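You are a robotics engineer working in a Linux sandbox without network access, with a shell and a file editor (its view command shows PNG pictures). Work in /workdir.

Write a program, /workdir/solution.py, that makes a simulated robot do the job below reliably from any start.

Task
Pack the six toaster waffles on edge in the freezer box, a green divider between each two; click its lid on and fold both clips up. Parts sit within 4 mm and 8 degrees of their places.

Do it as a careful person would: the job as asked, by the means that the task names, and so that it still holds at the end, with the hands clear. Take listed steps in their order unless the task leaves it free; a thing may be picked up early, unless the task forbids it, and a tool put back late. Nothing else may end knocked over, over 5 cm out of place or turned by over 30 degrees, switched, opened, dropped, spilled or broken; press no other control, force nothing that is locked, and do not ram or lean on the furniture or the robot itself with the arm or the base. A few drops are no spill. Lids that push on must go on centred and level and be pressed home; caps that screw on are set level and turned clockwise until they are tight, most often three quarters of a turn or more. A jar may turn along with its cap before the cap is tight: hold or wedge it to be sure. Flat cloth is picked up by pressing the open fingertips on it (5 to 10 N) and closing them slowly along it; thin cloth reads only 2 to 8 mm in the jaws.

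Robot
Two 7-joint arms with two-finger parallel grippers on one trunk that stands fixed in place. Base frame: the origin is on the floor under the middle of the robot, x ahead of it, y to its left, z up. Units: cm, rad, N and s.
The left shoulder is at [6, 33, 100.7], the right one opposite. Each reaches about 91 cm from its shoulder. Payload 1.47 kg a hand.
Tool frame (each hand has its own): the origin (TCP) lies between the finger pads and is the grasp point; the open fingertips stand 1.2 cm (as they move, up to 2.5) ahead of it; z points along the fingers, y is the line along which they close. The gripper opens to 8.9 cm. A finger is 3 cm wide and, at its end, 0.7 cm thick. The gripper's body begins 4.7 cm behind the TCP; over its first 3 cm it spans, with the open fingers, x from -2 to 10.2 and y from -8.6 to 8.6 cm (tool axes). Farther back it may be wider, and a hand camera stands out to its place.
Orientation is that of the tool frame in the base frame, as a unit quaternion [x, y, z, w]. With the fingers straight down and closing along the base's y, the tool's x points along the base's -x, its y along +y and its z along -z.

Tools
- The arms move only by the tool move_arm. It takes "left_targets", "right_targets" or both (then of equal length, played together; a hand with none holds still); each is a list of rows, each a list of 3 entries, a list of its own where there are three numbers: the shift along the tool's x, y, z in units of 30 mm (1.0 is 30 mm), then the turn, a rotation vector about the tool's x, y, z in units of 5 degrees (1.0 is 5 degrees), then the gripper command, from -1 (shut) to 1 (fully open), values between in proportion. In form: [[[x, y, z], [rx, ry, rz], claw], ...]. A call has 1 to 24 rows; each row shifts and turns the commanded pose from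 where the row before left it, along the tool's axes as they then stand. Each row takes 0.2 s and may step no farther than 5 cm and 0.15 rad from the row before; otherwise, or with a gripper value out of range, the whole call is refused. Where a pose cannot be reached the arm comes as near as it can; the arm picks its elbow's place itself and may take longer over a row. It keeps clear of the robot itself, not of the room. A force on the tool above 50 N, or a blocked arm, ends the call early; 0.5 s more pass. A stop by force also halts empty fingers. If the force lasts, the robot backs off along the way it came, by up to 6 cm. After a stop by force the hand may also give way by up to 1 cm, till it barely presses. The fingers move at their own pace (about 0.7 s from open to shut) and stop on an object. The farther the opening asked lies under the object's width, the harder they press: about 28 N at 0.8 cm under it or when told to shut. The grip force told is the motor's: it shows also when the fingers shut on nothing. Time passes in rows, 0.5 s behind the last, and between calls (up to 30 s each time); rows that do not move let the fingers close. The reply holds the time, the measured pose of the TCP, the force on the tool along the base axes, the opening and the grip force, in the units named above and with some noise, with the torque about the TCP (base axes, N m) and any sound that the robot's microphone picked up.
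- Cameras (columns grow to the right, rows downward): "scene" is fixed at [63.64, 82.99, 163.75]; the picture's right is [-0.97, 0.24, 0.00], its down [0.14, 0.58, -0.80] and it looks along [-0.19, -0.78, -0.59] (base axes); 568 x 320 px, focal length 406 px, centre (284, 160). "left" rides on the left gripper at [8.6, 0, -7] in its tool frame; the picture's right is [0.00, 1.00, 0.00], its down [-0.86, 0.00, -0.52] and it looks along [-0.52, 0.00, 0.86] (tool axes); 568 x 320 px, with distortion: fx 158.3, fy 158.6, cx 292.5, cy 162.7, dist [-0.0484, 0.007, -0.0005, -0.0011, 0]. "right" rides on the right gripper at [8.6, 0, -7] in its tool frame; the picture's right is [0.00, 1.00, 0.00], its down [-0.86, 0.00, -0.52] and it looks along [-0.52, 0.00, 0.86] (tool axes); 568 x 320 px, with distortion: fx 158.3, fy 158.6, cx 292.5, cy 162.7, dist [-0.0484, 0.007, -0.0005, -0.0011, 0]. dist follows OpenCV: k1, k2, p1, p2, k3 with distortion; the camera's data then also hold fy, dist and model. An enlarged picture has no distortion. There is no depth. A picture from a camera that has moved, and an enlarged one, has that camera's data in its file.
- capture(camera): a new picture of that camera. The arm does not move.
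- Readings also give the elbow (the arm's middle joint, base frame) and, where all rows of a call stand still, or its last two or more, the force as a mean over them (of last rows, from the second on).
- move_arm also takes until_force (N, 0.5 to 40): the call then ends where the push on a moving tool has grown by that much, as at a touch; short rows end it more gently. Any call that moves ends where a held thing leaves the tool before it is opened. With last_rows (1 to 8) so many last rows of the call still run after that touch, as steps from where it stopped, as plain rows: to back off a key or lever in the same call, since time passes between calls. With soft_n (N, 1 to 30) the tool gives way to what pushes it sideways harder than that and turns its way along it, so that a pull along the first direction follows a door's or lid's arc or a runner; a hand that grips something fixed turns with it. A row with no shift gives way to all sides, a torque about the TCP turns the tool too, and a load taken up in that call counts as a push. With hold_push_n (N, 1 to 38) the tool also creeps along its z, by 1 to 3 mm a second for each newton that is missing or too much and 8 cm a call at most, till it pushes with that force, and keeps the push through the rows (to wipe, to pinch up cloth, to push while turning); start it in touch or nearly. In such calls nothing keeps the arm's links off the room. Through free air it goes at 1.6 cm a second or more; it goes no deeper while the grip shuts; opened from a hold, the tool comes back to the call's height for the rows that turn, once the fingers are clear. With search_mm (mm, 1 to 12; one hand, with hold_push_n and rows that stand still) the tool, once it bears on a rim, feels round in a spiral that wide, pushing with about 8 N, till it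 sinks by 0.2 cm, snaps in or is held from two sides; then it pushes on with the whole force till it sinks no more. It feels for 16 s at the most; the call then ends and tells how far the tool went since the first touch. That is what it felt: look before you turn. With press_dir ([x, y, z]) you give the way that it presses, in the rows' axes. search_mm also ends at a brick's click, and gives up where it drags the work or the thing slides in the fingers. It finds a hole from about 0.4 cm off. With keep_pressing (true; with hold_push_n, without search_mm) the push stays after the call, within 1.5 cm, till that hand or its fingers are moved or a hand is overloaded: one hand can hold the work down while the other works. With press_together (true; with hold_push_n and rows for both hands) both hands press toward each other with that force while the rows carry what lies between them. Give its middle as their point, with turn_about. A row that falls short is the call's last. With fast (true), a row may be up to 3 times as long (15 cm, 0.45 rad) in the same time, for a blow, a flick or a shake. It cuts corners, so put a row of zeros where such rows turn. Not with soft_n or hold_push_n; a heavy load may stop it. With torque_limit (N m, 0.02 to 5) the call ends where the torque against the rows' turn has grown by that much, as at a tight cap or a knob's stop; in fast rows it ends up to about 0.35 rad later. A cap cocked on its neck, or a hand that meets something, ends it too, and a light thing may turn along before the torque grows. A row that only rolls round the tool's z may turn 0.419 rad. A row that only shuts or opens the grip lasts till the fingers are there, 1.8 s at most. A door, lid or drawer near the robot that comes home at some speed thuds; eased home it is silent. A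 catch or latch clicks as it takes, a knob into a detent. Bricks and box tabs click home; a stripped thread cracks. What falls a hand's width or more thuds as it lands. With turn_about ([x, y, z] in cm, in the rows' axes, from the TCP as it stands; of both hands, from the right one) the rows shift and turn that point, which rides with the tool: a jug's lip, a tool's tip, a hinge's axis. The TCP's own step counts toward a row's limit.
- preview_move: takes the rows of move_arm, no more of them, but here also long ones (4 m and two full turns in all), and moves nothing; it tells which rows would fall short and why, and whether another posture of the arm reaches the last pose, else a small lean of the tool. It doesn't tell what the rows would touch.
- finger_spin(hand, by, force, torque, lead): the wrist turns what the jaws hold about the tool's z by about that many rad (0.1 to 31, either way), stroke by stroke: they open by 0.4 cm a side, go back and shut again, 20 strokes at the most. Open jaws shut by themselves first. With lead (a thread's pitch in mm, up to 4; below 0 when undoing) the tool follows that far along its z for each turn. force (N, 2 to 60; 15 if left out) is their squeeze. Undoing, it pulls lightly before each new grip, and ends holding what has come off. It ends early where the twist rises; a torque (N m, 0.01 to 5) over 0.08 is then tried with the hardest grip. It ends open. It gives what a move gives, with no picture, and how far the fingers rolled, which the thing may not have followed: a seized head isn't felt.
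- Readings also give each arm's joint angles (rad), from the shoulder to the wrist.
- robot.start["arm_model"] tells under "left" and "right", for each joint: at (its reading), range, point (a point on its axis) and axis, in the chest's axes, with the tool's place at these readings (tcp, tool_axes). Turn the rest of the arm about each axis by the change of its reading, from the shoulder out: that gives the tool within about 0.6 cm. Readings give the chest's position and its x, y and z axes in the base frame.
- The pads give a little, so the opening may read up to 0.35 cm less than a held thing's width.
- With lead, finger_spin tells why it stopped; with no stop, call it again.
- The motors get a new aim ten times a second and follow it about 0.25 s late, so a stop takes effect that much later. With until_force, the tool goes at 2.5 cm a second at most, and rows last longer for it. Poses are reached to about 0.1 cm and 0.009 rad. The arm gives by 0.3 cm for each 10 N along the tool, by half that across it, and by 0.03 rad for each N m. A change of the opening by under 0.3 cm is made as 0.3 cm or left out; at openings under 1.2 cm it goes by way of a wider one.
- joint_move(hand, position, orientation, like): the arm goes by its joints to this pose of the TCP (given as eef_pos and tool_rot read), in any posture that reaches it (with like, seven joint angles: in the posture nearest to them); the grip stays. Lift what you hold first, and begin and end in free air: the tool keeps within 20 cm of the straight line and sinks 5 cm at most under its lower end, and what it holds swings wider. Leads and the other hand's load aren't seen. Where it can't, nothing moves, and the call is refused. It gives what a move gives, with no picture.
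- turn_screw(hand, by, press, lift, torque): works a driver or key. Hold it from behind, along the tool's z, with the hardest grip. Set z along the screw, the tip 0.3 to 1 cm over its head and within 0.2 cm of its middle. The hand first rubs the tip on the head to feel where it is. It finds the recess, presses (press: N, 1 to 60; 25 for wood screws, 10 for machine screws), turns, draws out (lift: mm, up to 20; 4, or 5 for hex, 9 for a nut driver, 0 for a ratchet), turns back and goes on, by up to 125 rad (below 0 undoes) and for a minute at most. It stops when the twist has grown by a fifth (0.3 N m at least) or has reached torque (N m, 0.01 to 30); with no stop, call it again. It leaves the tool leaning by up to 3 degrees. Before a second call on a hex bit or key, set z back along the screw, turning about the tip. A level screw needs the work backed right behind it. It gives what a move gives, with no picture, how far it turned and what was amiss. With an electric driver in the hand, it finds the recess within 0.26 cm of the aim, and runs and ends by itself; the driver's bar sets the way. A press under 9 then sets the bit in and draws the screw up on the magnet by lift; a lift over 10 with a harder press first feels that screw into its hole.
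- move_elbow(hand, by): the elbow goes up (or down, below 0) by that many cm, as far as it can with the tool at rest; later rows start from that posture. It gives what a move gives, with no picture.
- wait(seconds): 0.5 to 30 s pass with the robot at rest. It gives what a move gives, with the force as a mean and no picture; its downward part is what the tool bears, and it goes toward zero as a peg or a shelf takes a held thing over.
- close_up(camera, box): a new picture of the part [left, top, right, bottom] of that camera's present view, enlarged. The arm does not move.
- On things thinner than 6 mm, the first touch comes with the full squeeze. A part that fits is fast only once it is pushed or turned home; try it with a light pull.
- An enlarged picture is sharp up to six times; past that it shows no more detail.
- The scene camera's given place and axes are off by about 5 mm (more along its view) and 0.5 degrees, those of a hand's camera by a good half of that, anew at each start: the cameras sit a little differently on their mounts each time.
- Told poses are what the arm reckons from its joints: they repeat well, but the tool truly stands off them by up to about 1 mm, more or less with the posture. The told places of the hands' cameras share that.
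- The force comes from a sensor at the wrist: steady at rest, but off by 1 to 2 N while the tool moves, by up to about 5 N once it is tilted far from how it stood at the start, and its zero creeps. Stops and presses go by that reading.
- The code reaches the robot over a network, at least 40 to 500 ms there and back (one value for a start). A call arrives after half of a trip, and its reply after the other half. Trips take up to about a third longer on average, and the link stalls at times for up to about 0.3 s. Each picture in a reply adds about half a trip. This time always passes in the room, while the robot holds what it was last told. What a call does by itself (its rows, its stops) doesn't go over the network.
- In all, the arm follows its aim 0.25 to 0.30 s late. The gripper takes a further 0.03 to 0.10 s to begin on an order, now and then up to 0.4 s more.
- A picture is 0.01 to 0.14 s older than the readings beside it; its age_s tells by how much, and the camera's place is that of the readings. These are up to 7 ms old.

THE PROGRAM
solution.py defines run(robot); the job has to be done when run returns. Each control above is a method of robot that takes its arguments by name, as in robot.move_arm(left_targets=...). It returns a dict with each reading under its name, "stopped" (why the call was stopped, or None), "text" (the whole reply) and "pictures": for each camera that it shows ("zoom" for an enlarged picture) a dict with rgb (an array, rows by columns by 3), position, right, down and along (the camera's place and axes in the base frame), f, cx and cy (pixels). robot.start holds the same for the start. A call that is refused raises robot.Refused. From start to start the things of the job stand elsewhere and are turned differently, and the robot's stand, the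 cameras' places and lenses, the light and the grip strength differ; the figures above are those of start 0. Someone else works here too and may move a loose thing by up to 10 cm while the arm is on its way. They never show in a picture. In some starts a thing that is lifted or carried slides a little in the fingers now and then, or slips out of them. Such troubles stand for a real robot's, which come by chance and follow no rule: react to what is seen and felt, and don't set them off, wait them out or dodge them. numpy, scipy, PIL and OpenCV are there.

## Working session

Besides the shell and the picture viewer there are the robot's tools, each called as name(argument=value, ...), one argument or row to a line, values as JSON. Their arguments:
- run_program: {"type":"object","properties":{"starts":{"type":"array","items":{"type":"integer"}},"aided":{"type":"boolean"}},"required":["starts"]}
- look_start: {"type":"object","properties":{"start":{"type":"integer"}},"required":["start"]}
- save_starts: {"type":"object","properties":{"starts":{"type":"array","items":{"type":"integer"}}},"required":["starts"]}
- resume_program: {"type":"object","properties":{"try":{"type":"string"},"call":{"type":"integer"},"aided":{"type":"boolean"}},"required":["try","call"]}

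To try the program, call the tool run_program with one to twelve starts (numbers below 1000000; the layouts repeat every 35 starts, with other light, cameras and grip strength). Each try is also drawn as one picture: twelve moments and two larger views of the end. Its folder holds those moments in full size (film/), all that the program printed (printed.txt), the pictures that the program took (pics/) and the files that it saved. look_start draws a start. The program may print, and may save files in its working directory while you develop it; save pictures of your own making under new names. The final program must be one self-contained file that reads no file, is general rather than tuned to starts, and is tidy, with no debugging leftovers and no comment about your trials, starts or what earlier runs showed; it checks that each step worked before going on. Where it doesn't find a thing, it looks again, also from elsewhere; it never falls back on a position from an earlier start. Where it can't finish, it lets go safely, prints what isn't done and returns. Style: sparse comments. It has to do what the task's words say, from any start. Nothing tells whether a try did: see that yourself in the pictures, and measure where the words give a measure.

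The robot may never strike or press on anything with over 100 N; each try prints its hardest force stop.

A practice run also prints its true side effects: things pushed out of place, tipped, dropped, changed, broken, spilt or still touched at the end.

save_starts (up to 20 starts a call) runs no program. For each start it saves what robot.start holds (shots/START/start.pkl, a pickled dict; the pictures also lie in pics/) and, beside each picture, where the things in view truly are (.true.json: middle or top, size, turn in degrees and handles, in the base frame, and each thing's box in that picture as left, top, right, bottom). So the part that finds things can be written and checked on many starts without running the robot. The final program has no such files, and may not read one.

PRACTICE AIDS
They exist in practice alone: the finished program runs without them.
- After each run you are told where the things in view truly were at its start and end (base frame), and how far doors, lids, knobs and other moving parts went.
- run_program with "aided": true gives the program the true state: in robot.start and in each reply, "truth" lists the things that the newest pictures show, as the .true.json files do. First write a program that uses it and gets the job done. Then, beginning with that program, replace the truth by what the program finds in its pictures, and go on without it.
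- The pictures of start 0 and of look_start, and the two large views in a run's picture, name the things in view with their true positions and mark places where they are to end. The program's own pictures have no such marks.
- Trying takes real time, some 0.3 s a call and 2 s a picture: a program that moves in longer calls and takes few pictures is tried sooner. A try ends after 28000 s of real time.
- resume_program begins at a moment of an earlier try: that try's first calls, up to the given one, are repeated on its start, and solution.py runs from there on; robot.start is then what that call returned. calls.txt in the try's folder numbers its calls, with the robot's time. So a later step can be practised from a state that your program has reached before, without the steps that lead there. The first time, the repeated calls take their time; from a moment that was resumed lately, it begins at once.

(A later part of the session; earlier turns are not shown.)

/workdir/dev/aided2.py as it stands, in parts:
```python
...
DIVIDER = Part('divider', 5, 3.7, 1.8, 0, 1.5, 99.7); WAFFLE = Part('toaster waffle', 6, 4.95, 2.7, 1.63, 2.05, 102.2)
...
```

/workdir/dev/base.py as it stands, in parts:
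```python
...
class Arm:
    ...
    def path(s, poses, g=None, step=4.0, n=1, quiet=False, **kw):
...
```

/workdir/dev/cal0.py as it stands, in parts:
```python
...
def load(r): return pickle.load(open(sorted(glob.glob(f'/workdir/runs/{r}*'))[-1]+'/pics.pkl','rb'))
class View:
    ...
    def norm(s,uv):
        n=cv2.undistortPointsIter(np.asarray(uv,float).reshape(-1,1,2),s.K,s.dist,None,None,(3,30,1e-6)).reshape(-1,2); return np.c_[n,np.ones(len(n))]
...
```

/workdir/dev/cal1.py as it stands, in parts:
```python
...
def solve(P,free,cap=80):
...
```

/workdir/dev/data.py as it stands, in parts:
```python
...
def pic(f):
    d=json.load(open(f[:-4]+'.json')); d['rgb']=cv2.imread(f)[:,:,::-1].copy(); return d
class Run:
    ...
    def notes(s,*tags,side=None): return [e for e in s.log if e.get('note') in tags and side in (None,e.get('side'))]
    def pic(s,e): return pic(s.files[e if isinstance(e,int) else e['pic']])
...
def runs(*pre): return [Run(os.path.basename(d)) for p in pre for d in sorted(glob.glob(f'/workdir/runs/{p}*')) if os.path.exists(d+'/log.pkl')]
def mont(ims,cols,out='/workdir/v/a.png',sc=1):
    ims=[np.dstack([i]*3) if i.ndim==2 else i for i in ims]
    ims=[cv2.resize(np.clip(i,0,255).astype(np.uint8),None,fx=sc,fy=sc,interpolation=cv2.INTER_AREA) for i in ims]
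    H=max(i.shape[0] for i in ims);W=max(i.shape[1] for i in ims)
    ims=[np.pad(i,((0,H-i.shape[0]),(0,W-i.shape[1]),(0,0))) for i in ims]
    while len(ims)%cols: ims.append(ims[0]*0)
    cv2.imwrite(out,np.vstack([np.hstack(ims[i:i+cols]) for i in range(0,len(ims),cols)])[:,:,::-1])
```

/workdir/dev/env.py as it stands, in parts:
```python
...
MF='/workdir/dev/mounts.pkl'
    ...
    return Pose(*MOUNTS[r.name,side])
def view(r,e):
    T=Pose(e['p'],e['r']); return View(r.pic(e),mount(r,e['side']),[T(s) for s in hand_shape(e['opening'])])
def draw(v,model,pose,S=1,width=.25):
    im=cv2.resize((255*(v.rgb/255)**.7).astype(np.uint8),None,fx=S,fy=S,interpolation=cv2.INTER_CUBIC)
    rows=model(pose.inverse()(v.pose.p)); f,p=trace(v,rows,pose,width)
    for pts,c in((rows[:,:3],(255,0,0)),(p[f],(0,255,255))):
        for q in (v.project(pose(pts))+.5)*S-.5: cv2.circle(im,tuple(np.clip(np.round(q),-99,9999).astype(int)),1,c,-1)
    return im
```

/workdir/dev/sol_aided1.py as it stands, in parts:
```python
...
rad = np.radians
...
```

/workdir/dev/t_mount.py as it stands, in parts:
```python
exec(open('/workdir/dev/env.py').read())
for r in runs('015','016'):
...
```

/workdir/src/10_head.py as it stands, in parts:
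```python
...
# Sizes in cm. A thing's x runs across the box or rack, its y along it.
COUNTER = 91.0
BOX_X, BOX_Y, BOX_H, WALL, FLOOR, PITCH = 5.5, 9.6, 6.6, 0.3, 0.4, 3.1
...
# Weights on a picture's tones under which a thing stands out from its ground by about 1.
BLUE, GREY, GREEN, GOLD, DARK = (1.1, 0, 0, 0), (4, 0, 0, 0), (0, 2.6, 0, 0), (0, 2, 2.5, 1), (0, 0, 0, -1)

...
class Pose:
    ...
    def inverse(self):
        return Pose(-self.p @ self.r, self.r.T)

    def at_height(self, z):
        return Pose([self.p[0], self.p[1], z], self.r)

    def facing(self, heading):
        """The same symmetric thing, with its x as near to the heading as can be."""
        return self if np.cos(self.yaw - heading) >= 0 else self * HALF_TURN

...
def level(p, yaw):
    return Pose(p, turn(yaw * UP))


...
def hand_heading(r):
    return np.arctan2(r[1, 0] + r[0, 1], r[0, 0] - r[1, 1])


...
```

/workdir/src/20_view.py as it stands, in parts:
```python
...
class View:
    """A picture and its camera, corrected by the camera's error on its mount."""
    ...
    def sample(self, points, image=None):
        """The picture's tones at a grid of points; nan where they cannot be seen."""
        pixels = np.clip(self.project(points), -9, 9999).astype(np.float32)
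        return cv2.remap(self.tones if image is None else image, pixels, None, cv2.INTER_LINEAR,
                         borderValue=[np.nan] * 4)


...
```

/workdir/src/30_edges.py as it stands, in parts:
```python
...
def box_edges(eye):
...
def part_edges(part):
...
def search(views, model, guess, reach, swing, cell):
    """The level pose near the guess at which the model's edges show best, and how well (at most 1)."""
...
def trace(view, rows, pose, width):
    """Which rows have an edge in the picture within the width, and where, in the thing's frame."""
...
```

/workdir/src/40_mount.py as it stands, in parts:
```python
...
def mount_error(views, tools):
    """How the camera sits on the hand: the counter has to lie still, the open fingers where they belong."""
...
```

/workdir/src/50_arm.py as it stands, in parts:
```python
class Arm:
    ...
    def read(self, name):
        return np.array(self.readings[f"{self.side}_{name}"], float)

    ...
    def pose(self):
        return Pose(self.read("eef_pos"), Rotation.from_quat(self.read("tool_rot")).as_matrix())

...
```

```bash
cd /workdir && python - <<'E'
s=open('dev/env.py').read()
a=s.index("MF="); b=s.index("def view(")
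s=s[:a]+'''MF='/workdir/dev/%s.pkl'%os.environ.get('M','mounts')
MOUNTS=pickle.load(open(MF,'rb')) if os.path.exists(MF) else {}
def true(e,name): return [level(t['centre'],rad(t['yaw'])) for t in e['truth'] if t['name']==name]
def mount(r,side):
    if (r.name,side) not in MOUNTS:
        N=r.notes('calib',side=side)
        if not N: return None
        N=r.notes('overview',side=side)[:1]+N
        m=mount_error([View(r.pic(e)) for e in N],[Pose(e['p'],e['r']) for e in N])
        MOUNTS[r.name,side]=(m.p,m.r); pickle.dump(MOUNTS,open(MF,'wb'))
    return Pose(*MOUNTS[r.name,side])
'''+s[b:]
open('dev/env.py','w').write(s)
E
rm dev/mounts.pkl
cat > dev/t_fit.py <<'E'
exec(open('/workdir/dev/env.py').read())
rng=np.random.default_rng(0)
FLAT=np.array([1,1,0,0,0,.2])
tag=sys.argv[1]; ims=[]; ALL=[]
for r in runs('015','016'):
    E=[]
    for e in r.notes(tag):
        v=view(r,e)
        if tag.startswith('pick d') or tag.startswith('pick t'):
            part=DIVIDER if 'div' in tag else WAFFLE; model=part_edges(part)
            L=true(e,tag[5:]); T=min(L,key=lambda t:np.linalg.norm(t.p-e['item'][0])).facing(e['item'][1])
        elif 'lid' in tag:
            model=lid_edges; T=true(e,'freezer box lid')[0]; T=T.at_height(T.p[2]-3.55).facing(hand_heading(e['r']))
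        else:
            model=box_edges; T=true(e,'freezer box')[0].at_height(91).facing(e['box'][1])
        g=level(T.p+[*rng.uniform(-.8,.8,2),0],T.yaw+rng.uniform(-.06,.06))
        t=time.time(); s,sc=search([v],model,g,1.5,.14,.15); t1=time.time(); f,share=fit(v,model,s,FLAT); t2=time.time()
        ds=T.inverse()*s; d=T.inverse()*f; E.append([*ds.p[:2],np.degrees(ds.yaw),sc,*d.p[:2],np.degrees(d.yaw),share,t1-t,t2-t1])
        if len(E)==int(sys.argv[2]): ims.append(draw(v,model,T))
    E=np.array(E); ALL+=list(E)
    if len(E): print(r.name[4:].ljust(9),'mean',E.mean(0)[3:8],'max',abs(E).max(0)[[0,1,2,4,5,6]],'min',E.min(0)[[3,7]])
ALL=np.array(ALL); np.set_printoptions(precision=3); print(ALL.mean(0)); print(ALL.std(0)); print(abs(ALL).max(0))
mont(ims[:6],3)
E
python dev/t_fit.py "pick divider" 1; M=ref python dev/t_fit.py "pick divider" 1 | tail -3
```

```text
start0    mean [ 0.93 -0.23 -0.13  0.16  0.73] max [0.23 0.2  2.19 0.38 0.16 0.77] min [0.91 0.6 ]
start1    mean [0.94 0.12 0.03 0.13 0.76] max [0.18 0.09 1.03 0.23 0.06 0.35] min [0.93 0.7 ]
start12   mean [ 0.94 -0.12  0.    0.19  0.78] max [0.24 0.07 1.45 0.21 0.1  0.51] min [0.9  0.64]
start32   mean [ 0.93 -0.11  0.03 -0.15  0.82] max [0.12 0.1  0.85 0.15 0.08 0.65] min [0.92 0.72]
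start102  mean [ 0.94 -0.06 -0.07 -0.07  0.83] max [0.19 0.08 1.75 0.16 0.12 0.37] min [0.9  0.74]
start107  mean [ 0.91 -0.2  -0.09  0.33  0.81] max [0.78 0.11 2.01 0.72 0.11 0.72] min [0.88 0.74]
start148  mean [ 0.93 -0.13 -0.12 -0.21  0.78] max [0.18 0.17 1.07 0.22 0.16 0.56] min [0.87 0.6 ]
start197  mean [ 0.93 -0.21  0.02  0.55  0.76] max [0.65 0.07 0.9  0.52 0.06 1.05] min [0.92 0.68]
start229  mean [ 0.94 -0.08 -0.02  0.59  0.71] max [0.14 0.07 1.22 0.2  0.04 1.03] min [0.93 0.54]
start250  mean [ 0.96  0.   -0.06 -0.39  0.81] max [0.13 0.08 1.28 0.14 0.09 0.54] min [0.92 0.78]
start286  mean [0.92 0.18 0.1  0.06 0.76] max [0.19 0.18 1.07 0.26 0.13 0.2 ] min [0.9  0.68]
start324  mean [ 0.9  -0.19 -0.   -0.04  0.78] max [0.25 0.07 1.52 0.35 0.03 0.33] min [0.88 0.72]
start360  mean [ 0.93 -0.04 -0.11  0.02  0.78] max [0.26 0.15 1.43 0.18 0.14 0.29] min [0.88 0.72]
start409  mean [ 0.88 -0.2  -0.05  0.63  0.72] max [0.22 0.14 1.68 0.27 0.09 1.09] min [0.84 0.6 ]
[-0.087 -0.029  0.193  0.927 -0.092 -0.035  0.134  0.773  0.007  0.011]
[0.155 0.074 0.845 0.03  0.17  0.07  0.399 0.079 0.    0.001]
[0.777 0.202 2.192 0.986 0.72  0.163 1.085 0.94  0.008 0.015]
[-0.1   -0.032  0.119  0.924 -0.126 -0.027  0.137  0.799  0.007  0.011]
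[0.231 0.068 0.805 0.035 0.225 0.065 0.415 0.08  0.    0.001]
[1.227 0.214 2.192 0.994 1.227 0.171 1.226 0.96  0.008 0.014]
```

View /workdir/v/a.png

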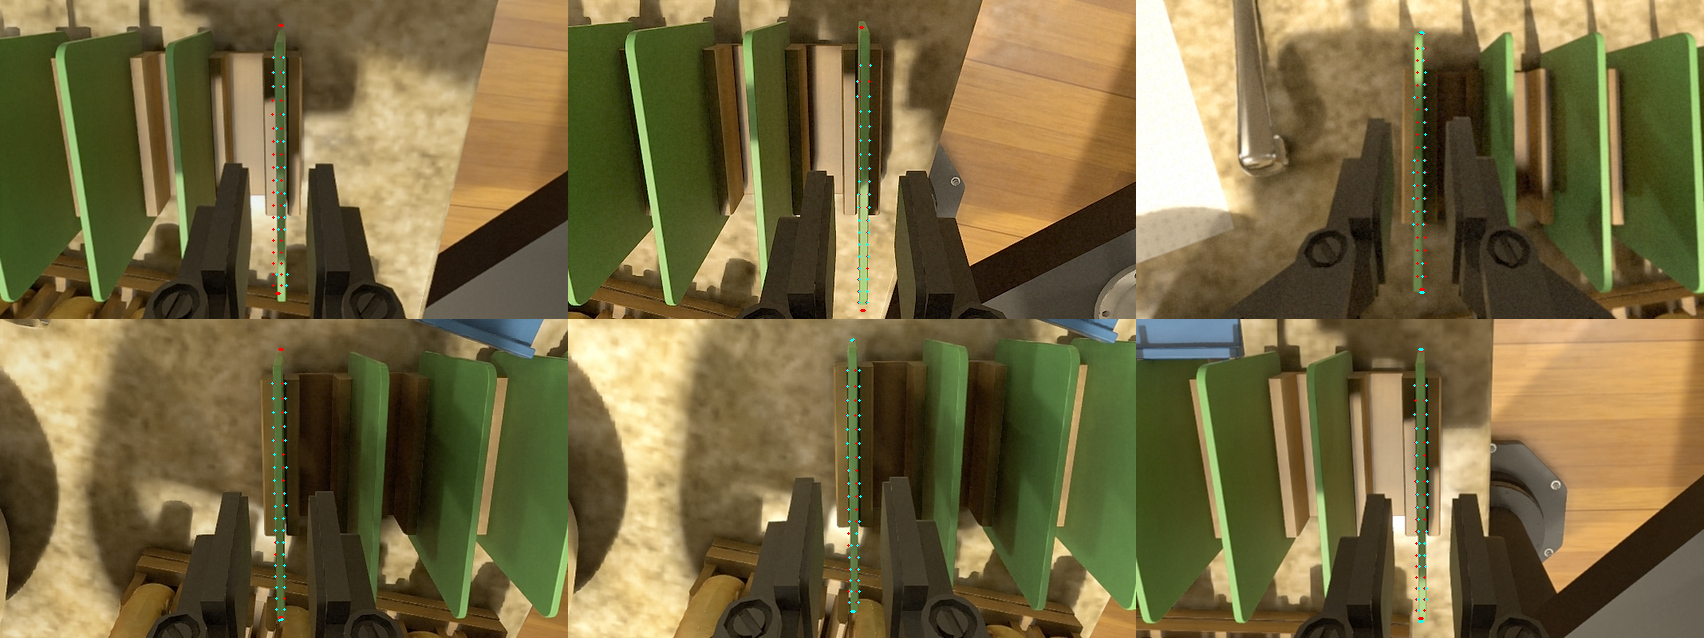

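```bash
cd /workdir && cat > dev/t_ends.py <<'E'
exec(open('/workdir/dev/env.py').read())
tag=sys.argv[1]; part=DIVIDER if 'div' in tag else WAFFLE; model=part_edges(part); A=[]
for r in runs('015','016'):
    out=[]
    for e in r.notes(tag):
        v=view(r,e); L=true(e,tag[5:]); T=min(L,key=lambda t:np.linalg.norm(t.p-e['item'][0])).facing(e['item'][1])
        f,_=fit(v,model,T,np.array([0,1,0,0,0,.2]))
        rows=model(f.inverse()(v.pose.p)); fo,p=trace(v,rows,f,.45); d=((p-rows[:,:3])*rows[:,3:6]).sum(1)
        o=[np.median(d[fo&(s*rows[:,3]>.01)]) if (fo&(s*rows[:,3]>.01)).any() else np.nan for s in (1,-1)]
        out.append(o); A.append(o)
    print(r.name[4:].ljust(9),' '.join('%5.2f/%5.2f'%tuple(o) for o in out), f.inverse()(v.pose.p))
print(np.nanmean(A,0),np.nanstd(A,0))
E
python dev/t_ends.py "pick divider"; M=ref python dev/t_ends.py "pick divider" | tail -1;  python dev/t_ends.py "pick toaster waffle"; M=ref python dev/t_ends.py "pick toaster waffle" | tail -1; python - <<'E'
import pickle
L=pickle.load(open('/workdir/runs/015_start0/log.pkl','rb'))
e=[x for x in L if x.get('note')=='pick divider'][0]
print([t for t in e['truth'] if t['name']=='divider'][:2])
E
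```

```text
start0    -0.09/ 0.24 -0.08/ 0.25 -0.07/ 0.29 -0.09/ 0.25 -0.06/ 0.18 [ 6.35 -0.14 17.15]
start1     0.23/-0.05  0.24/ 0.01  0.21/ 0.05  0.24/ 0.00  0.22/ 0.02 [ 6.05  0.39 16.48]
start12    0.03/ 0.09 -0.00/ 0.11 -0.03/ 0.12 -0.00/ 0.11 -0.08/ 0.17 [ 5.88  0.02 16.84]
start32   -0.07/ 0.12 -0.01/ 0.09 -0.03/ 0.10 -0.11/ 0.13 -0.08/ 0.05 [ 6.46 -0.12 17.37]
start102   0.05/ 0.06  0.11/ 0.13  0.01/ 0.11  0.09/ 0.04  0.07/ 0.01 [ 6.15 -0.08 17.24]
start107   0.03/ 0.08  0.08/ 0.11 -0.29/ 0.20 -0.26/ 0.11  0.09/ 0.11 -0.27/ 0.13  0.00/ 0.10 [ 6.46  0.03 17.2 ]
start148   0.04/ 0.10 -0.05/ 0.15 -0.07/ 0.20 -0.06/ 0.17 -0.07/ 0.16 [ 6.19 -0.1  17.34]
start197   0.07/ 0.18  0.05/ 0.27  0.03/ 0.32 -0.00/ 0.30 -0.05/ 0.28 [ 6.1   0.32 16.64]
start229   0.03/ 0.09 -0.05/ 0.17 -0.04/ 0.15 -0.07/ 0.15 -0.01/ 0.11 [ 5.9   0.12 17.28]
start250   0.06/ 0.08  0.09/ 0.06  0.09/ 0.08  0.16/ 0.07  0.08/ 0.11 [ 6.03  0.58 16.83]
start286   0.23/ 0.01  0.19/ 0.06   nan/ 0.05  0.25/ 0.03 -0.17/ 0.03 [ 6.04 -0.02 16.69]
start324  -0.07/ 0.15 -0.01/ 0.19 -0.14/ 0.31 -0.12/ 0.28 -0.12/ 0.25 [ 6.1   0.11 16.93]
start360  -0.00/ 0.18  0.01/ 0.18  0.01/ 0.18  0.00/ 0.18   nan/ 0.13 [ 5.84 -0.04 16.73]
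start409  -0.05/ 0.14  0.04/ 0.14 -0.04/ 0.16   nan/ 0.21 -0.10/ 0.19 [ 6.11  0.12 17.4 ]
[0.   0.14] [0.12 0.08]
[-0.04  0.12] [0.14 0.12]
start0    -0.05/ 0.20 -0.04/ 0.22  0.01/ 0.16 -0.07/ 0.13 -0.09/ 0.20 -0.10/ 0.20 [ 6.34 -0.07 19.29]
start1     0.10/  nan  0.19/-0.00  0.11/ 0.06  0.10/ 0.02  0.16/-0.01  0.19/ 0.02 [ 6.14  0.16 18.59]
start12    0.09/-0.02  0.06/-0.03 -0.09/ 0.06 -0.02/ 0.14 -0.03/ 0.16 -0.02/ 0.16 [ 5.85 -0.12 18.95]
start32   -0.03/ 0.12 -0.02/ 0.04 -0.03/ 0.10 -0.08/ 0.13  0.04/ 0.05 -0.03/ 0.09 [ 6.46 -0.26 19.4 ]
start102   0.13/ 0.05  0.02/ 0.07  0.04/ 0.05  0.08/ 0.05  0.13/ 0.04  0.05/ 0.05 [ 6.03  0.02 19.18]
start107   0.03/ 0.08 -0.00/ 0.10  0.03/ 0.07 -0.03/ 0.10 -0.03/ 0.14 -0.02/ 0.09 [ 6.51 -0.2  19.4 ]
start148  -0.15/ 0.18 -0.14/ 0.12 -0.20/ 0.16 -0.05/ 0.08 -0.07/ 0.09 -0.08/ 0.05 [ 6.24  0.11 19.21]
start197   0.16/-0.01  0.03/ 0.14 -0.04/ 0.26 -0.00/ 0.24 -0.06/ 0.31 -0.01/ 0.34 [ 6.18 -0.06 18.69]
start229  -0.09/ 0.15 -0.07/ 0.22 -0.05/ 0.18 -0.02/ 0.21 -0.03/ 0.16 -0.02/ 0.17 [ 5.87  0.12 19.34]
start250   0.09/-0.02  0.09/ 0.10  0.04/ 0.12  0.12/ 0.03  0.06/ 0.07  0.02/ 0.04 [ 6.06  0.45 19.02]
start286   0.18/ 0.05  0.22/ 0.05  0.20/ 0.07  0.12/ 0.11  0.14/ 0.10  0.20/-0.08 [ 6.15 -0.14 18.66]
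start324  -0.06/ 0.10 -0.07/ 0.46 -0.10/ 0.20 -0.13/ 0.20 -0.15/ 0.30 -0.08/ 0.26 [ 6.08  0.12 18.88]
start360   0.03/ 0.08 -0.01/ 0.19 -0.06/ 0.23 -0.05/ 0.22 -0.00/ 0.19  0.07/ 0.13 [ 5.79 -0.18 18.8 ]
start409  -0.01/ 0.05 -0.03/ 0.25  0.06/ 0.10 -0.03/ 0.09 -0.03/ 0.09  0.03/-0.01 [ 6.32  0.17 19.44]
[0.01 0.12] [0.09 0.09]
[-0.02  0.11] [0.11 0.11]
[{'name': 'divider', 'centre': [46.8, -12.5, 95.3], 'size': [10.2, 0.3, 7.4], 'yaw': -39.0, 'tilt': 0, 'foot_top_z': [91.6, 99.0]}, {'name': 'divider', 'centre': [49.0, -9.7, 95.3], 'size': [10.2, 0.3, 7.4], 'yaw': -39.0, 'tilt': 0, 'foot_top_z': [91.6, 99.0]}]
```

```bash
cd /workdir; python dev/t_fit.py "pick toaster waffle" 1; rm v/a.png; python dev/t_fit.py "place divider" 2; M=ref python dev/t_fit.py "place divider" 2 | tail -3
```

```text
start0    mean [ 0.58 -0.1  -0.29  1.47  0.6 ] max [0.35 0.7  8.31 0.16 0.79 9.24] min [0.54 0.36]
start1    mean [0.55 0.03 0.1  0.07 0.68] max [0.09 0.21 3.24 0.05 0.13 0.21] min [0.49 0.56]
start12   mean [ 0.77 -0.06 -0.01  0.14  0.64] max [0.2  0.13 2.31 0.17 0.08 0.89] min [0.55 0.54]
start32   mean [ 0.82 -0.07  0.05  0.15  0.65] max [0.18 0.18 2.33 0.12 0.19 1.99] min [0.72 0.54]
start102  mean [ 0.76 -0.01 -0.01  0.27  0.63] max [0.06 0.09 1.57 0.06 0.12 3.39] min [0.63 0.44]
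start107  mean [ 0.58 -0.03  0.42  1.75  0.7 ] max [0.14 3.03 4.68 0.09 2.99 7.9 ] min [0.52 0.34]
start148  mean [ 0.81 -0.13 -0.11  0.42  0.82] max [0.18 0.19 2.02 0.2  0.15 0.87] min [0.68 0.77]
start197  mean [ 0.61 -0.11 -0.    0.35  0.6 ] max [0.27 0.38 6.22 0.35 0.07 1.18] min [0.44 0.35]
start229  mean [ 0.7  -0.18 -0.02 -0.13  0.67] max [0.28 0.11 1.28 0.23 0.09 0.58] min [0.64 0.52]
start250  mean [ 0.61  0.01 -0.05  0.32  0.68] max [0.1  0.38 5.84 0.11 0.09 0.68] min [0.51 0.46]
start286  mean [0.58 0.03 0.06 1.35 0.56] max [0.17 0.35 9.9  0.3  0.39 8.57] min [0.54 0.35]
start324  mean [ 0.5  -0.08 -0.31  4.16  0.49] max [ 0.28  0.75 11.2   0.17  1.02 14.58] min [0.44 0.29]
start360  mean [ 0.68 -0.09 -0.05  0.23  0.66] max [0.22 0.32 4.12 0.22 0.08 0.6 ] min [0.52 0.6 ]
start409  mean [ 0.7  -0.06 -0.08  0.15  0.71] max [0.15 0.43 6.03 0.2  0.13 0.56] min [0.52 0.48]
[-0.083 -0.062  1.07   0.66  -0.061 -0.021  0.764  0.651  0.011  0.011]
[0.1   0.393 2.8   0.133 0.1   0.38  2.551 0.138 0.001 0.001]
[ 0.349  3.027 11.201  0.969  0.348  2.989 14.585  0.923  0.016  0.015]
start0    mean [ 0.84 -0.06 -0.11  0.09  0.47] max [0.19 0.2  0.85 0.14 0.17 0.29] min [0.76 0.42]
start1    mean [0.78 0.23 0.03 0.22 0.46] max [0.23 0.14 1.05 0.28 0.15 0.43] min [0.69 0.4 ]
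start12   mean [ 0.85  0.04  0.01 -0.25  0.5 ] max [0.1  0.12 1.17 0.07 0.11 0.53] min [0.79 0.29]
start32   mean [ 0.87 -0.06 -0.04 -0.05  0.67] max [0.13 0.12 0.7  0.09 0.09 0.17] min [0.79 0.58]
start102  mean [ 0.86  0.1  -0.08 -0.04  0.48] max [0.15 0.09 0.41 0.15 0.15 0.24] min [0.75 0.46]
start107  mean [ 0.83 -0.01 -0.02 -0.28  0.47] max [0.15 0.05 0.9  0.03 0.05 0.47] min [0.71 0.43]
start148  mean [0.67 0.04 0.15 0.57 0.3 ] max [0.18 0.19 0.83 0.1  0.29 0.97] min [0.54 0.18]
start197  mean [ 0.58  0.06  0.05 -0.19  0.36] max [0.16 0.24 0.65 0.09 0.16 0.38] min [0.55 0.26]
start229  mean [ 0.87  0.02 -0.06 -0.26  0.44] max [0.11 0.13 0.81 0.05 0.09 0.6 ] min [0.8  0.33]
start250  mean [ 0.83  0.11 -0.08  0.21  0.51] max [0.14 0.16 0.93 0.17 0.15 0.29] min [0.68 0.38]
start286  mean [0.81 0.24 0.03 0.12 0.45] max [0.19 0.08 0.85 0.28 0.11 0.2 ] min [0.7  0.43]
start324  mean [0.85 0.11 0.01 0.03 0.5 ] max [0.24 0.1  0.49 0.13 0.11 0.22] min [0.79 0.49]
start360  mean [ 0.78  0.04 -0.08  0.26  0.49] max [0.12 0.2  0.64 0.08 0.17 0.44] min [0.59 0.42]
start409  mean [ 0.88 -0.03 -0.04 -0.35  0.5 ] max [0.17 0.17 1.   0.05 0.1  0.46] min [0.77 0.47]
[ 0.005 -0.018 -0.015  0.808  0.058 -0.016  0.007  0.471  0.03   0.014]
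[0.116 0.095 0.555 0.104 0.095 0.089 0.299 0.101 0.002 0.001]
[0.243 0.245 1.172 0.954 0.284 0.293 0.969 0.748 0.034 0.018]
[-0.003 -0.028 -0.053  0.84   0.029 -0.023  0.008  0.534  0.027  0.012]
[0.131 0.091 0.517 0.09  0.115 0.088 0.31  0.123 0.002 0.001]
[0.287 0.245 1.172 0.949 0.27  0.346 0.862 0.782 0.032 0.015]
```

View /workdir/v/a.png

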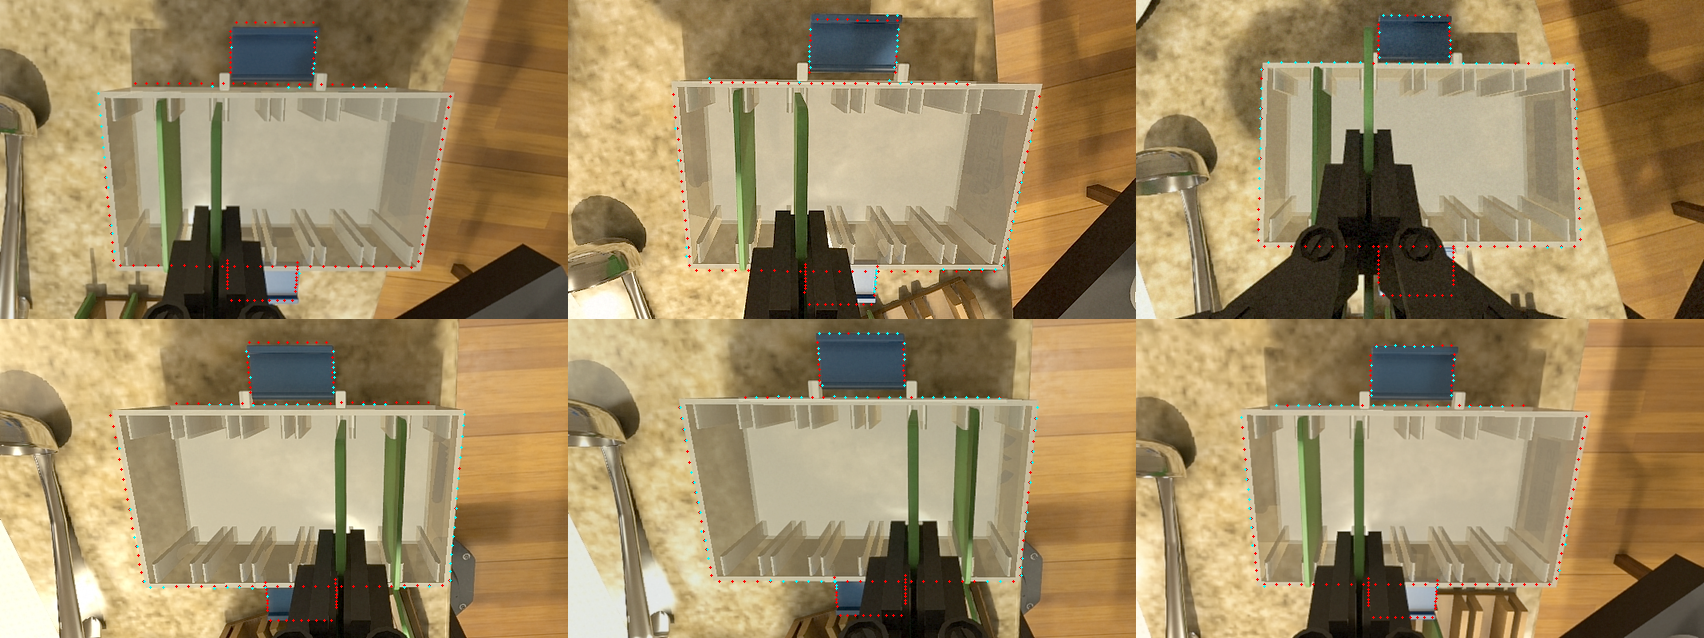

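```bash
cd /workdir && cat > dev/t_w.py <<'E'
exec(open('/workdir/dev/env.py').read())
ims=[]; model=part_edges(WAFFLE)
for nm,k in (('015_start0',2),('016_start107',1),('016_start324',2),('016_start286',3),('016_start197',4),('016_start250',0)):
    r=Run(nm); e=r.notes('pick toaster waffle')[k]; v=view(r,e)
    T=min(true(e,'toaster waffle'),key=lambda t:np.linalg.norm(t.p-e['item'][0])).facing(e['item'][1])
    ims.append(draw(v,model,T))
    g=np.nan_to_num(v.tones@np.float32(GOLD)); ims.append((g-np.median(g))*70+110)
    g=np.nan_to_num(v.tones@np.float32((-1,0,0,0))); ims.append(g*200)
mont(ims,3,sc=.8)
E
rm v/a.png; python dev/t_w.py
```

```text
(no output)
```

View /workdir/v/a.png

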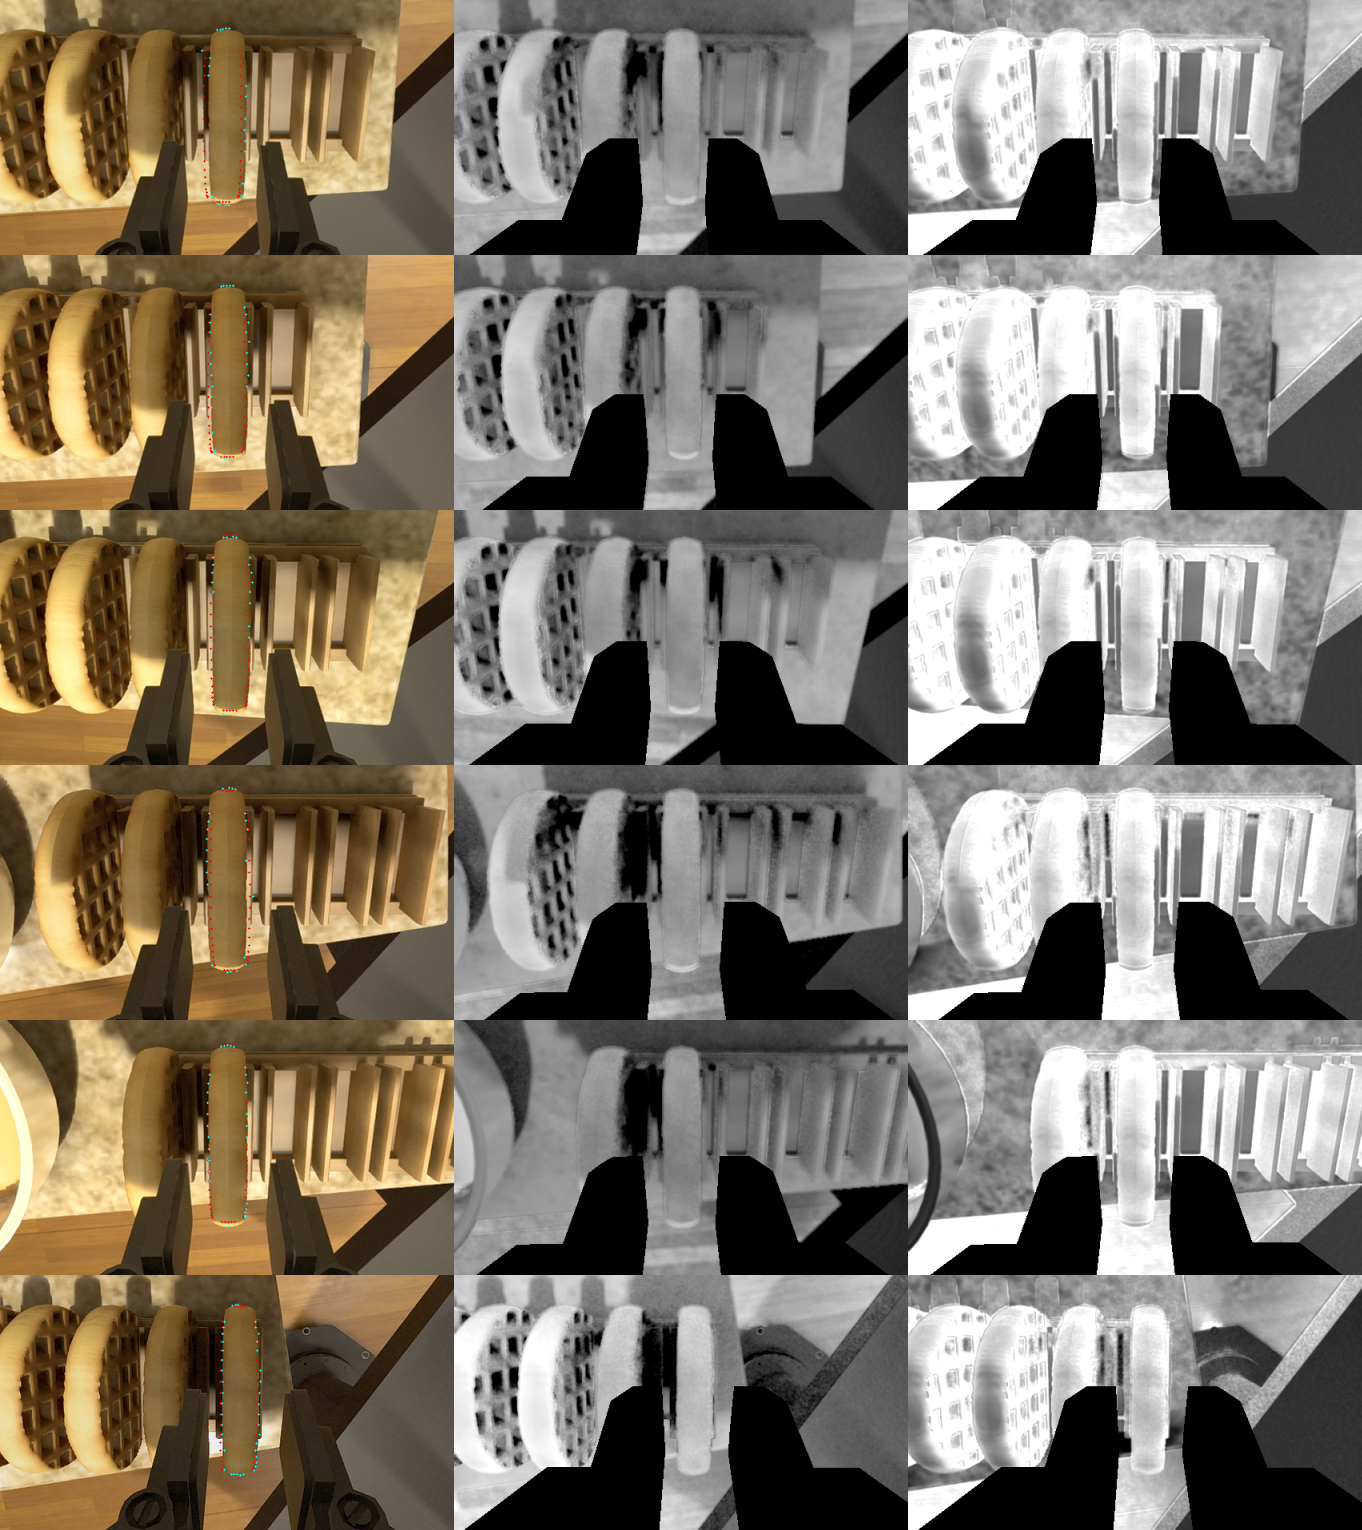

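```bash
cd /workdir && cat > dev/t_tone.py <<'E'
exec(open('/workdir/dev/env.py').read())
from scipy.optimize import minimize
rng=np.random.default_rng(0)
def diffs(v,rows,T,gap=.25):
    a=v.sample(T(rows[:,:3]-rows[:,3:6]*np.minimum(gap,rows[:,13:]))[None])[0]; b=v.sample(T(rows[:,:3]+rows[:,3:6]*gap)[None])[0]; d=a-b
    return d[np.isfinite(d).all(1)]
what=sys.argv[1]; P=[];N=[]
for r in runs('015','016'):
    if what=='w':
      for e in r.notes('pick toaster waffle'):
        v=view(r,e); model=part_edges(WAFFLE); T=min(true(e,'toaster waffle'),key=lambda t:np.linalg.norm(t.p-e['item'][0])).facing(e['item'][1])
        rows=model(T.inverse()(v.pose.p)); P.append(diffs(v,rows,T))
        for k in range(6): N.append(diffs(v,rows,T*level([rng.uniform(-1.5,1.5),rng.choice([-1,1])*rng.uniform(.5,2),0],rng.uniform(-.15,.15))))
    if what=='b':
      for e in r.notes('place toaster waffle','place divider'):
        v=view(r,e); T=true(e,'freezer box')[0].at_height(91); T=fit(v,box_edges,T,np.array([1,1,0,0,0,.2]))[0]
        rows=box_edges(T.inverse()(v.pose.p)); rows=rows[rows[:,9]==GREY[0]]; P.append(diffs(v,rows,T))
        for k in range(6): N.append(diffs(v,rows,T*level([*(rng.choice([-1,1],2)*rng.uniform(.5,2,2)),0],rng.uniform(-.15,.15))))
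P=np.vstack(P);N=np.vstack(N); print(len(P),len(N),'mean',P.mean(0),'sd',P.std(0),'neg sd',N.std(0))
def q(w):
    p=np.clip(P@w,-.5,1); n=np.clip(N@w,-.5,1); return (p.mean()-n.mean())/np.sqrt((p.var()+n.var())/2),p.mean(),n.mean(),(p>.25).mean()
w0=np.array(GOLD if what=='w' else GREY,float); print(w0,np.array(q(w0)))
w=np.linalg.solve(np.cov(P.T)+np.cov(N.T),P.mean(0)-N.mean(0)); w/=np.median(P@w); print('lda',w,np.array(q(w)))
w=minimize(lambda w:-q(w/np.median(P@w))[0],w,method='Nelder-Mead').x; w/=np.median(P@w); print('opt',w,np.array(q(w)),np.array(q(2*w)))
E
python dev/t_tone.py w; python dev/t_tone.py b
```

```text
4368 19982 mean [-0.36 -0.06  0.31  0.24] sd [0.29 0.13 0.18 0.73] neg sd [0.28 0.11 0.21 0.5 ]
[0.  2.  2.5 1. ] [ 1.67  0.6  -0.04  0.73]
lda [10.64 -8.08 14.44  0.05] [ 2.56  0.82 -0.03  0.94]
opt [ 16.49 -11.65  20.95   0.15] [ 2.78  0.84 -0.04  0.97] [ 2.63  0.96 -0.01  0.98]
11031 65464 mean [ 0.29  0.1  -0.19  0.22] sd [0.29 0.1  0.2  0.45] neg sd [0.16 0.06 0.12 0.25]
[4. 0. 0. 0.] [1.61 0.72 0.02 0.81]
lda [-3.04  6.29 -5.94 -0.07] [1.67 0.69 0.03 0.81]
opt [ -7.77  11.12 -10.83  -0.39] [1.7  0.71 0.05 0.82] [1.55 0.78 0.08 0.85]
```

```bash
cd /workdir && sed -i 's/(4, 0, 0, 0), (0, 2.6, 0, 0), (0, 2, 2.5, 1)/(5, 0, 0, 0), (0, 2.6, 0, 0), (0, 4.5, 4.5, 0.15)/' src/10_head.py && python dev/t_fit.py "pick toaster waffle" 1; cat > dev/t_box.py <<'E'
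exec(open('/workdir/dev/env.py').read())
A=[]
for r in runs('015','016'):
    out=[]
    for e in r.notes('place divider','place toaster waffle'):
        v=view(r,e); T=true(e,'freezer box')[0].at_height(91).facing(e['box'][1])
        f,_=fit(v,box_edges,T,np.array([1,1,0,0,0,.2]))
        rows=box_edges(f.inverse()(v.pose.p)); fo,p=trace(v,rows,f,.3); d=((p-rows[:,:3])*rows[:,3:6]).sum(1); g=rows[:,9]==GREY[0]
        G=[g&(rows[:,3]>.5)&(rows[:,2]>1),g&(rows[:,3]>.5)&(rows[:,2]<1),g&(rows[:,3]<-.5),g&(rows[:,4]>.5),g&(rows[:,4]<-.5),~g&(rows[:,3]>.5),~g&(rows[:,3]<-.5),~g&(rows[:,4]>.5),~g&(rows[:,4]<-.5)]
        o=[np.median(d[fo&m]) if (fo&m).any() else np.nan for m in G]+[fo[m].mean() if m.any() else np.nan for m in G]
        out.append(o); A.append(o)
    with warnings.catch_warnings():
        warnings.simplefilter('ignore'); print(r.name[4:].ljust(9),np.nanmean(out,0)[:9],np.nanmean(out,0)[9:])
print('far, farfoot, near, +y,-y, clip far, near, +y, -y');print(np.nanmean(A,0)[:9],np.nanstd(A,0)[:9])
E
python dev/t_box.py
```

```text
start0    mean [ 0.83 -0.16 -0.18  0.13  0.84] max [0.31 0.33 1.17 0.24 0.22 0.47] min [0.76 0.79]
start1    mean [ 0.9   0.01  0.09 -0.03  0.84] max [0.12 0.09 1.93 0.06 0.12 0.37] min [0.87 0.73]
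start12   mean [ 0.89 -0.05 -0.03 -0.04  0.66] max [0.2  0.13 1.83 0.18 0.1  0.72] min [0.74 0.6 ]
start32   mean [ 0.92 -0.07  0.05  0.27  0.76] max [0.17 0.17 1.75 0.14 0.13 2.59] min [0.89 0.69]
start102  mean [ 0.86 -0.   -0.03 -0.21  0.72] max [0.11 0.08 1.96 0.1  0.08 0.53] min [0.82 0.54]
start107  mean [ 0.91 -0.03 -0.08  0.43  0.85] max [0.14 0.21 1.33 0.07 0.15 0.76] min [0.89 0.71]
start148  mean [ 0.89 -0.12 -0.11  0.32  0.84] max [0.18 0.19 0.9  0.2  0.16 1.06] min [0.82 0.77]
start197  mean [ 0.81 -0.12  0.01  0.33  0.73] max [0.29 0.07 2.3  0.36 0.08 0.51] min [0.68 0.65]
start229  mean [ 0.94 -0.21 -0.03 -0.03  0.73] max [0.24 0.16 1.28 0.25 0.1  1.68] min [0.84 0.63]
start250  mean [ 0.87 -0.04 -0.05  0.32  0.8 ] max [0.1  0.17 1.15 0.12 0.1  0.46] min [0.8  0.75]
start286  mean [ 0.8   0.09  0.15 -0.04  0.82] max [0.66 0.25 0.8  0.2  0.18 0.31] min [0.74 0.73]
start324  mean [ 0.85 -0.16 -0.02 -0.16  0.86] max [0.34 0.11 2.1  0.31 0.06 0.44] min [0.76 0.79]
start360  mean [ 0.88 -0.06 -0.06 -0.37  0.74] max [0.17 0.11 1.45 0.19 0.16 4.05] min [0.81 0.6 ]
start409  mean [ 0.88 -0.02 -0.07  0.07  0.77] max [0.13 0.21 2.08 0.08 0.1  0.38] min [0.8  0.62]
[-0.062 -0.043 -0.203  0.871 -0.067 -0.026  0.071  0.783  0.011  0.01 ]
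[0.139 0.105 1.019 0.061 0.11  0.089 0.674 0.089 0.001 0.001]
[0.657 0.329 2.302 0.986 0.363 0.218 4.051 0.923 0.015 0.015]
start0    [  nan -0.    0.11  0.07  0.12  0.01  0.2   0.02  0.01] [ nan 0.9  0.12 0.41 0.53 0.91 0.01 0.44 0.56]
start1    [-0.   -0.    0.13  0.14  0.12  0.01 -0.04  0.03  0.01] [0.96 0.95 0.18 0.28 0.58 0.98 0.05 0.52 0.57]
start12   [ 0.01  0.    0.06  0.06  0.05  0.    0.14  0.02 -0.01] [0.67 0.83 0.16 0.44 0.7  0.77 0.02 0.44 0.4 ]
start32   [  nan  0.    0.06  0.04  0.03  0.01  0.04 -0.   -0.01] [ nan 0.91 0.34 0.71 0.78 0.92 0.1  0.49 0.56]
start102  [ nan 0.   0.12 0.08 0.09 0.01 0.09 0.01 0.01] [ nan 0.9  0.22 0.56 0.54 0.94 0.05 0.51 0.52]
start107  [ nan 0.   0.14 0.06 0.08 0.   0.12 0.02 0.01] [ nan 0.87 0.15 0.53 0.63 0.99 0.02 0.44 0.56]
start148  [ 0.06   nan -0.01  0.12  0.07 -0.08  0.09  0.02  0.02] [0.23  nan 0.55 0.47 0.34 0.02 0.66 0.53 0.41]
start197  [ 0.01 -0.01  0.12  0.13  0.16  0.01   nan  0.05 -0.02] [0.85 0.91 0.03 0.16 0.37 0.91 0.   0.41 0.44]
start229  [  nan  0.01  0.05  0.03  0.06 -0.03  0.    0.01  0.04] [ nan 0.8  0.11 0.68 0.46 0.84 0.07 0.45 0.35]
start250  [-0.01 -0.01  0.07  0.07  0.1   0.06  0.16  0.01  0.02] [0.96 0.91 0.22 0.55 0.58 0.9  0.05 0.56 0.52]
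start286  [  nan  0.01  0.12  0.09  0.13 -0.01 -0.02  0.03  0.  ] [ nan 0.89 0.13 0.38 0.59 0.94 0.1  0.52 0.55]
start324  [0.11  nan 0.   0.08 0.08 0.06 0.01 0.01 0.01] [0.19  nan 0.89 0.54 0.48 0.02 0.94 0.51 0.49]
start360  [0.01 0.   0.11 0.08 0.09 0.01 0.1  0.02 0.02] [0.92 0.89 0.18 0.5  0.52 0.91 0.01 0.48 0.54]
start409  [ 0.01  0.01  0.08  0.06  0.07 -0.02  0.15  0.01 -0.01] [0.76 0.86 0.13 0.44 0.59 0.84 0.01 0.46 0.45]
far, farfoot, near, +y,-y, clip far, near, +y, -y
[0.05 0.   0.08 0.08 0.09 0.01 0.05 0.02 0.01] [0.06 0.01 0.07 0.06 0.07 0.03 0.09 0.03 0.03]
```

```bash
cd /workdir && sed -i 's/4\.56/4.53/g; s/4\.58/4.55/g; s/5\.33/5.29/g; s/5\.81/5.77/g' src/30_edges.py && sed -i 's/^COUNTER = 91.0/COUNTER = 91.1/' src/10_head.py && sed -i "s/def true(e,name): return \[level(t\['centre'\],/def true(e,name): return [level(np.add(t['centre'],[0,0,.1]),/" dev/env.py && sed -i 's/at_height(91)/at_height(COUNTER)/' dev/t_*.py && rm dev/mounts.pkl v/a.png; python dev/t_box.py | tail -2;  python dev/t_ends.py "pick divider" | tail -1; python dev/t_fit.py "place divider" 2 | tail -3; python dev/t_fit.py "place toaster waffle" 2 | tail -3; python dev/t_fit.py "pick lid" 1 | tail -3;  python dev/t_fit.py "pick lid zoom" 1
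```

```text
far, farfoot, near, +y,-y, clip far, near, +y, -y
[ 0.02  0.01  0.02  0.02  0.02 -0.01  0.    0.   -0.01] [0.02 0.01 0.04 0.05 0.04 0.03 0.06 0.03 0.03]
[-0.03  0.06] [0.12 0.08]
[ 0.014 -0.013 -0.015  0.878  0.031 -0.026  0.025  0.629  0.029  0.012]
[0.11  0.088 0.497 0.059 0.096 0.075 0.253 0.117 0.001 0.001]
[0.283 0.2   1.172 0.96  0.236 0.198 0.718 0.843 0.032 0.014]
[ 0.004 -0.016  0.004  0.745  0.032 -0.025  0.025  0.583  0.028  0.012]
[0.12  0.08  0.52  0.096 0.109 0.06  0.175 0.105 0.001 0.001]
[0.324 0.253 1.393 0.937 0.274 0.161 0.509 0.786 0.031 0.014]
[ 0.067  0.004  0.186  0.78   0.068 -0.01   0.195  0.243  0.015  0.01 ]
[0.125 0.172 0.852 0.097 0.107 0.179 1.001 0.145 0.001 0.001]
[0.35  0.41  1.622 0.942 0.324 0.361 2.379 0.536 0.016 0.012]
start0    mean [ 0.93 -0.14 -0.23 -0.    0.58] max [0.17 0.17 0.48 0.14 0.23 0.  ] min [0.93 0.58]
start1    mean [0.62 0.09 0.11 0.24 0.37] max [0.29 0.01 0.16 0.09 0.11 0.24] min [0.62 0.37]
start12   mean [0.82 0.05 0.09 0.41 0.31] max [0.01 0.15 0.3  0.05 0.09 0.41] min [0.82 0.31]
start32   mean [ 0.71 -0.07 -0.2  -0.51  0.34] max [0.09 0.25 0.75 0.07 0.2  0.51] min [0.71 0.34]
start102  mean [ 0.8   0.06  0.01 -0.4   0.37] max [0.12 0.15 0.24 0.06 0.01 0.4 ] min [0.8  0.37]
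start107  mean [ 0.74  0.06 -0.01 -0.32  0.39] max [0.07 0.01 0.29 0.06 0.01 0.32] min [0.74 0.39]
start148  mean [ 0.77 -0.11  0.    0.38  0.53] max [0.18 0.01 0.77 0.11 0.   0.38] min [0.77 0.53]
start197  mean [ 0.8   0.08 -0.13  0.71  0.47] max [0.04 0.14 1.01 0.08 0.13 0.71] min [0.8  0.47]
start229  mean [ 0.87 -0.05 -0.06 -0.04  0.34] max [0.05 0.02 0.74 0.05 0.06 0.04] min [0.87 0.34]
start250  mean [0.97 0.02 0.13 0.17 0.79] max [0.1  0.08 0.3  0.02 0.13 0.17] min [0.97 0.79]
start286  mean [ 0.91  0.14 -0.06  0.16  0.76] max [0.21 0.11 0.16 0.14 0.06 0.16] min [0.91 0.76]
start324  mean [ 0.89 -0.02  0.28  0.36  0.51] max [0.08 0.2  0.03 0.02 0.28 0.36] min [0.89 0.51]
start360  mean [ 0.91 -0.01  0.1  -0.42  0.43] max [0.03 0.   1.03 0.01 0.1  0.42] min [0.91 0.43]
start409  mean [ 0.92 -0.11 -0.13  0.15  0.35] max [0.05 0.07 0.11 0.11 0.13 0.15] min [0.92 0.35]
[ 0.049 -0.032  0.091  0.832 -0.002 -0.008  0.064  0.466  0.015  0.011]
[0.122 0.121 0.553 0.096 0.082 0.136 0.35  0.149 0.001 0.001]
[0.293 0.246 1.026 0.97  0.14  0.277 0.708 0.792 0.017 0.013]
```

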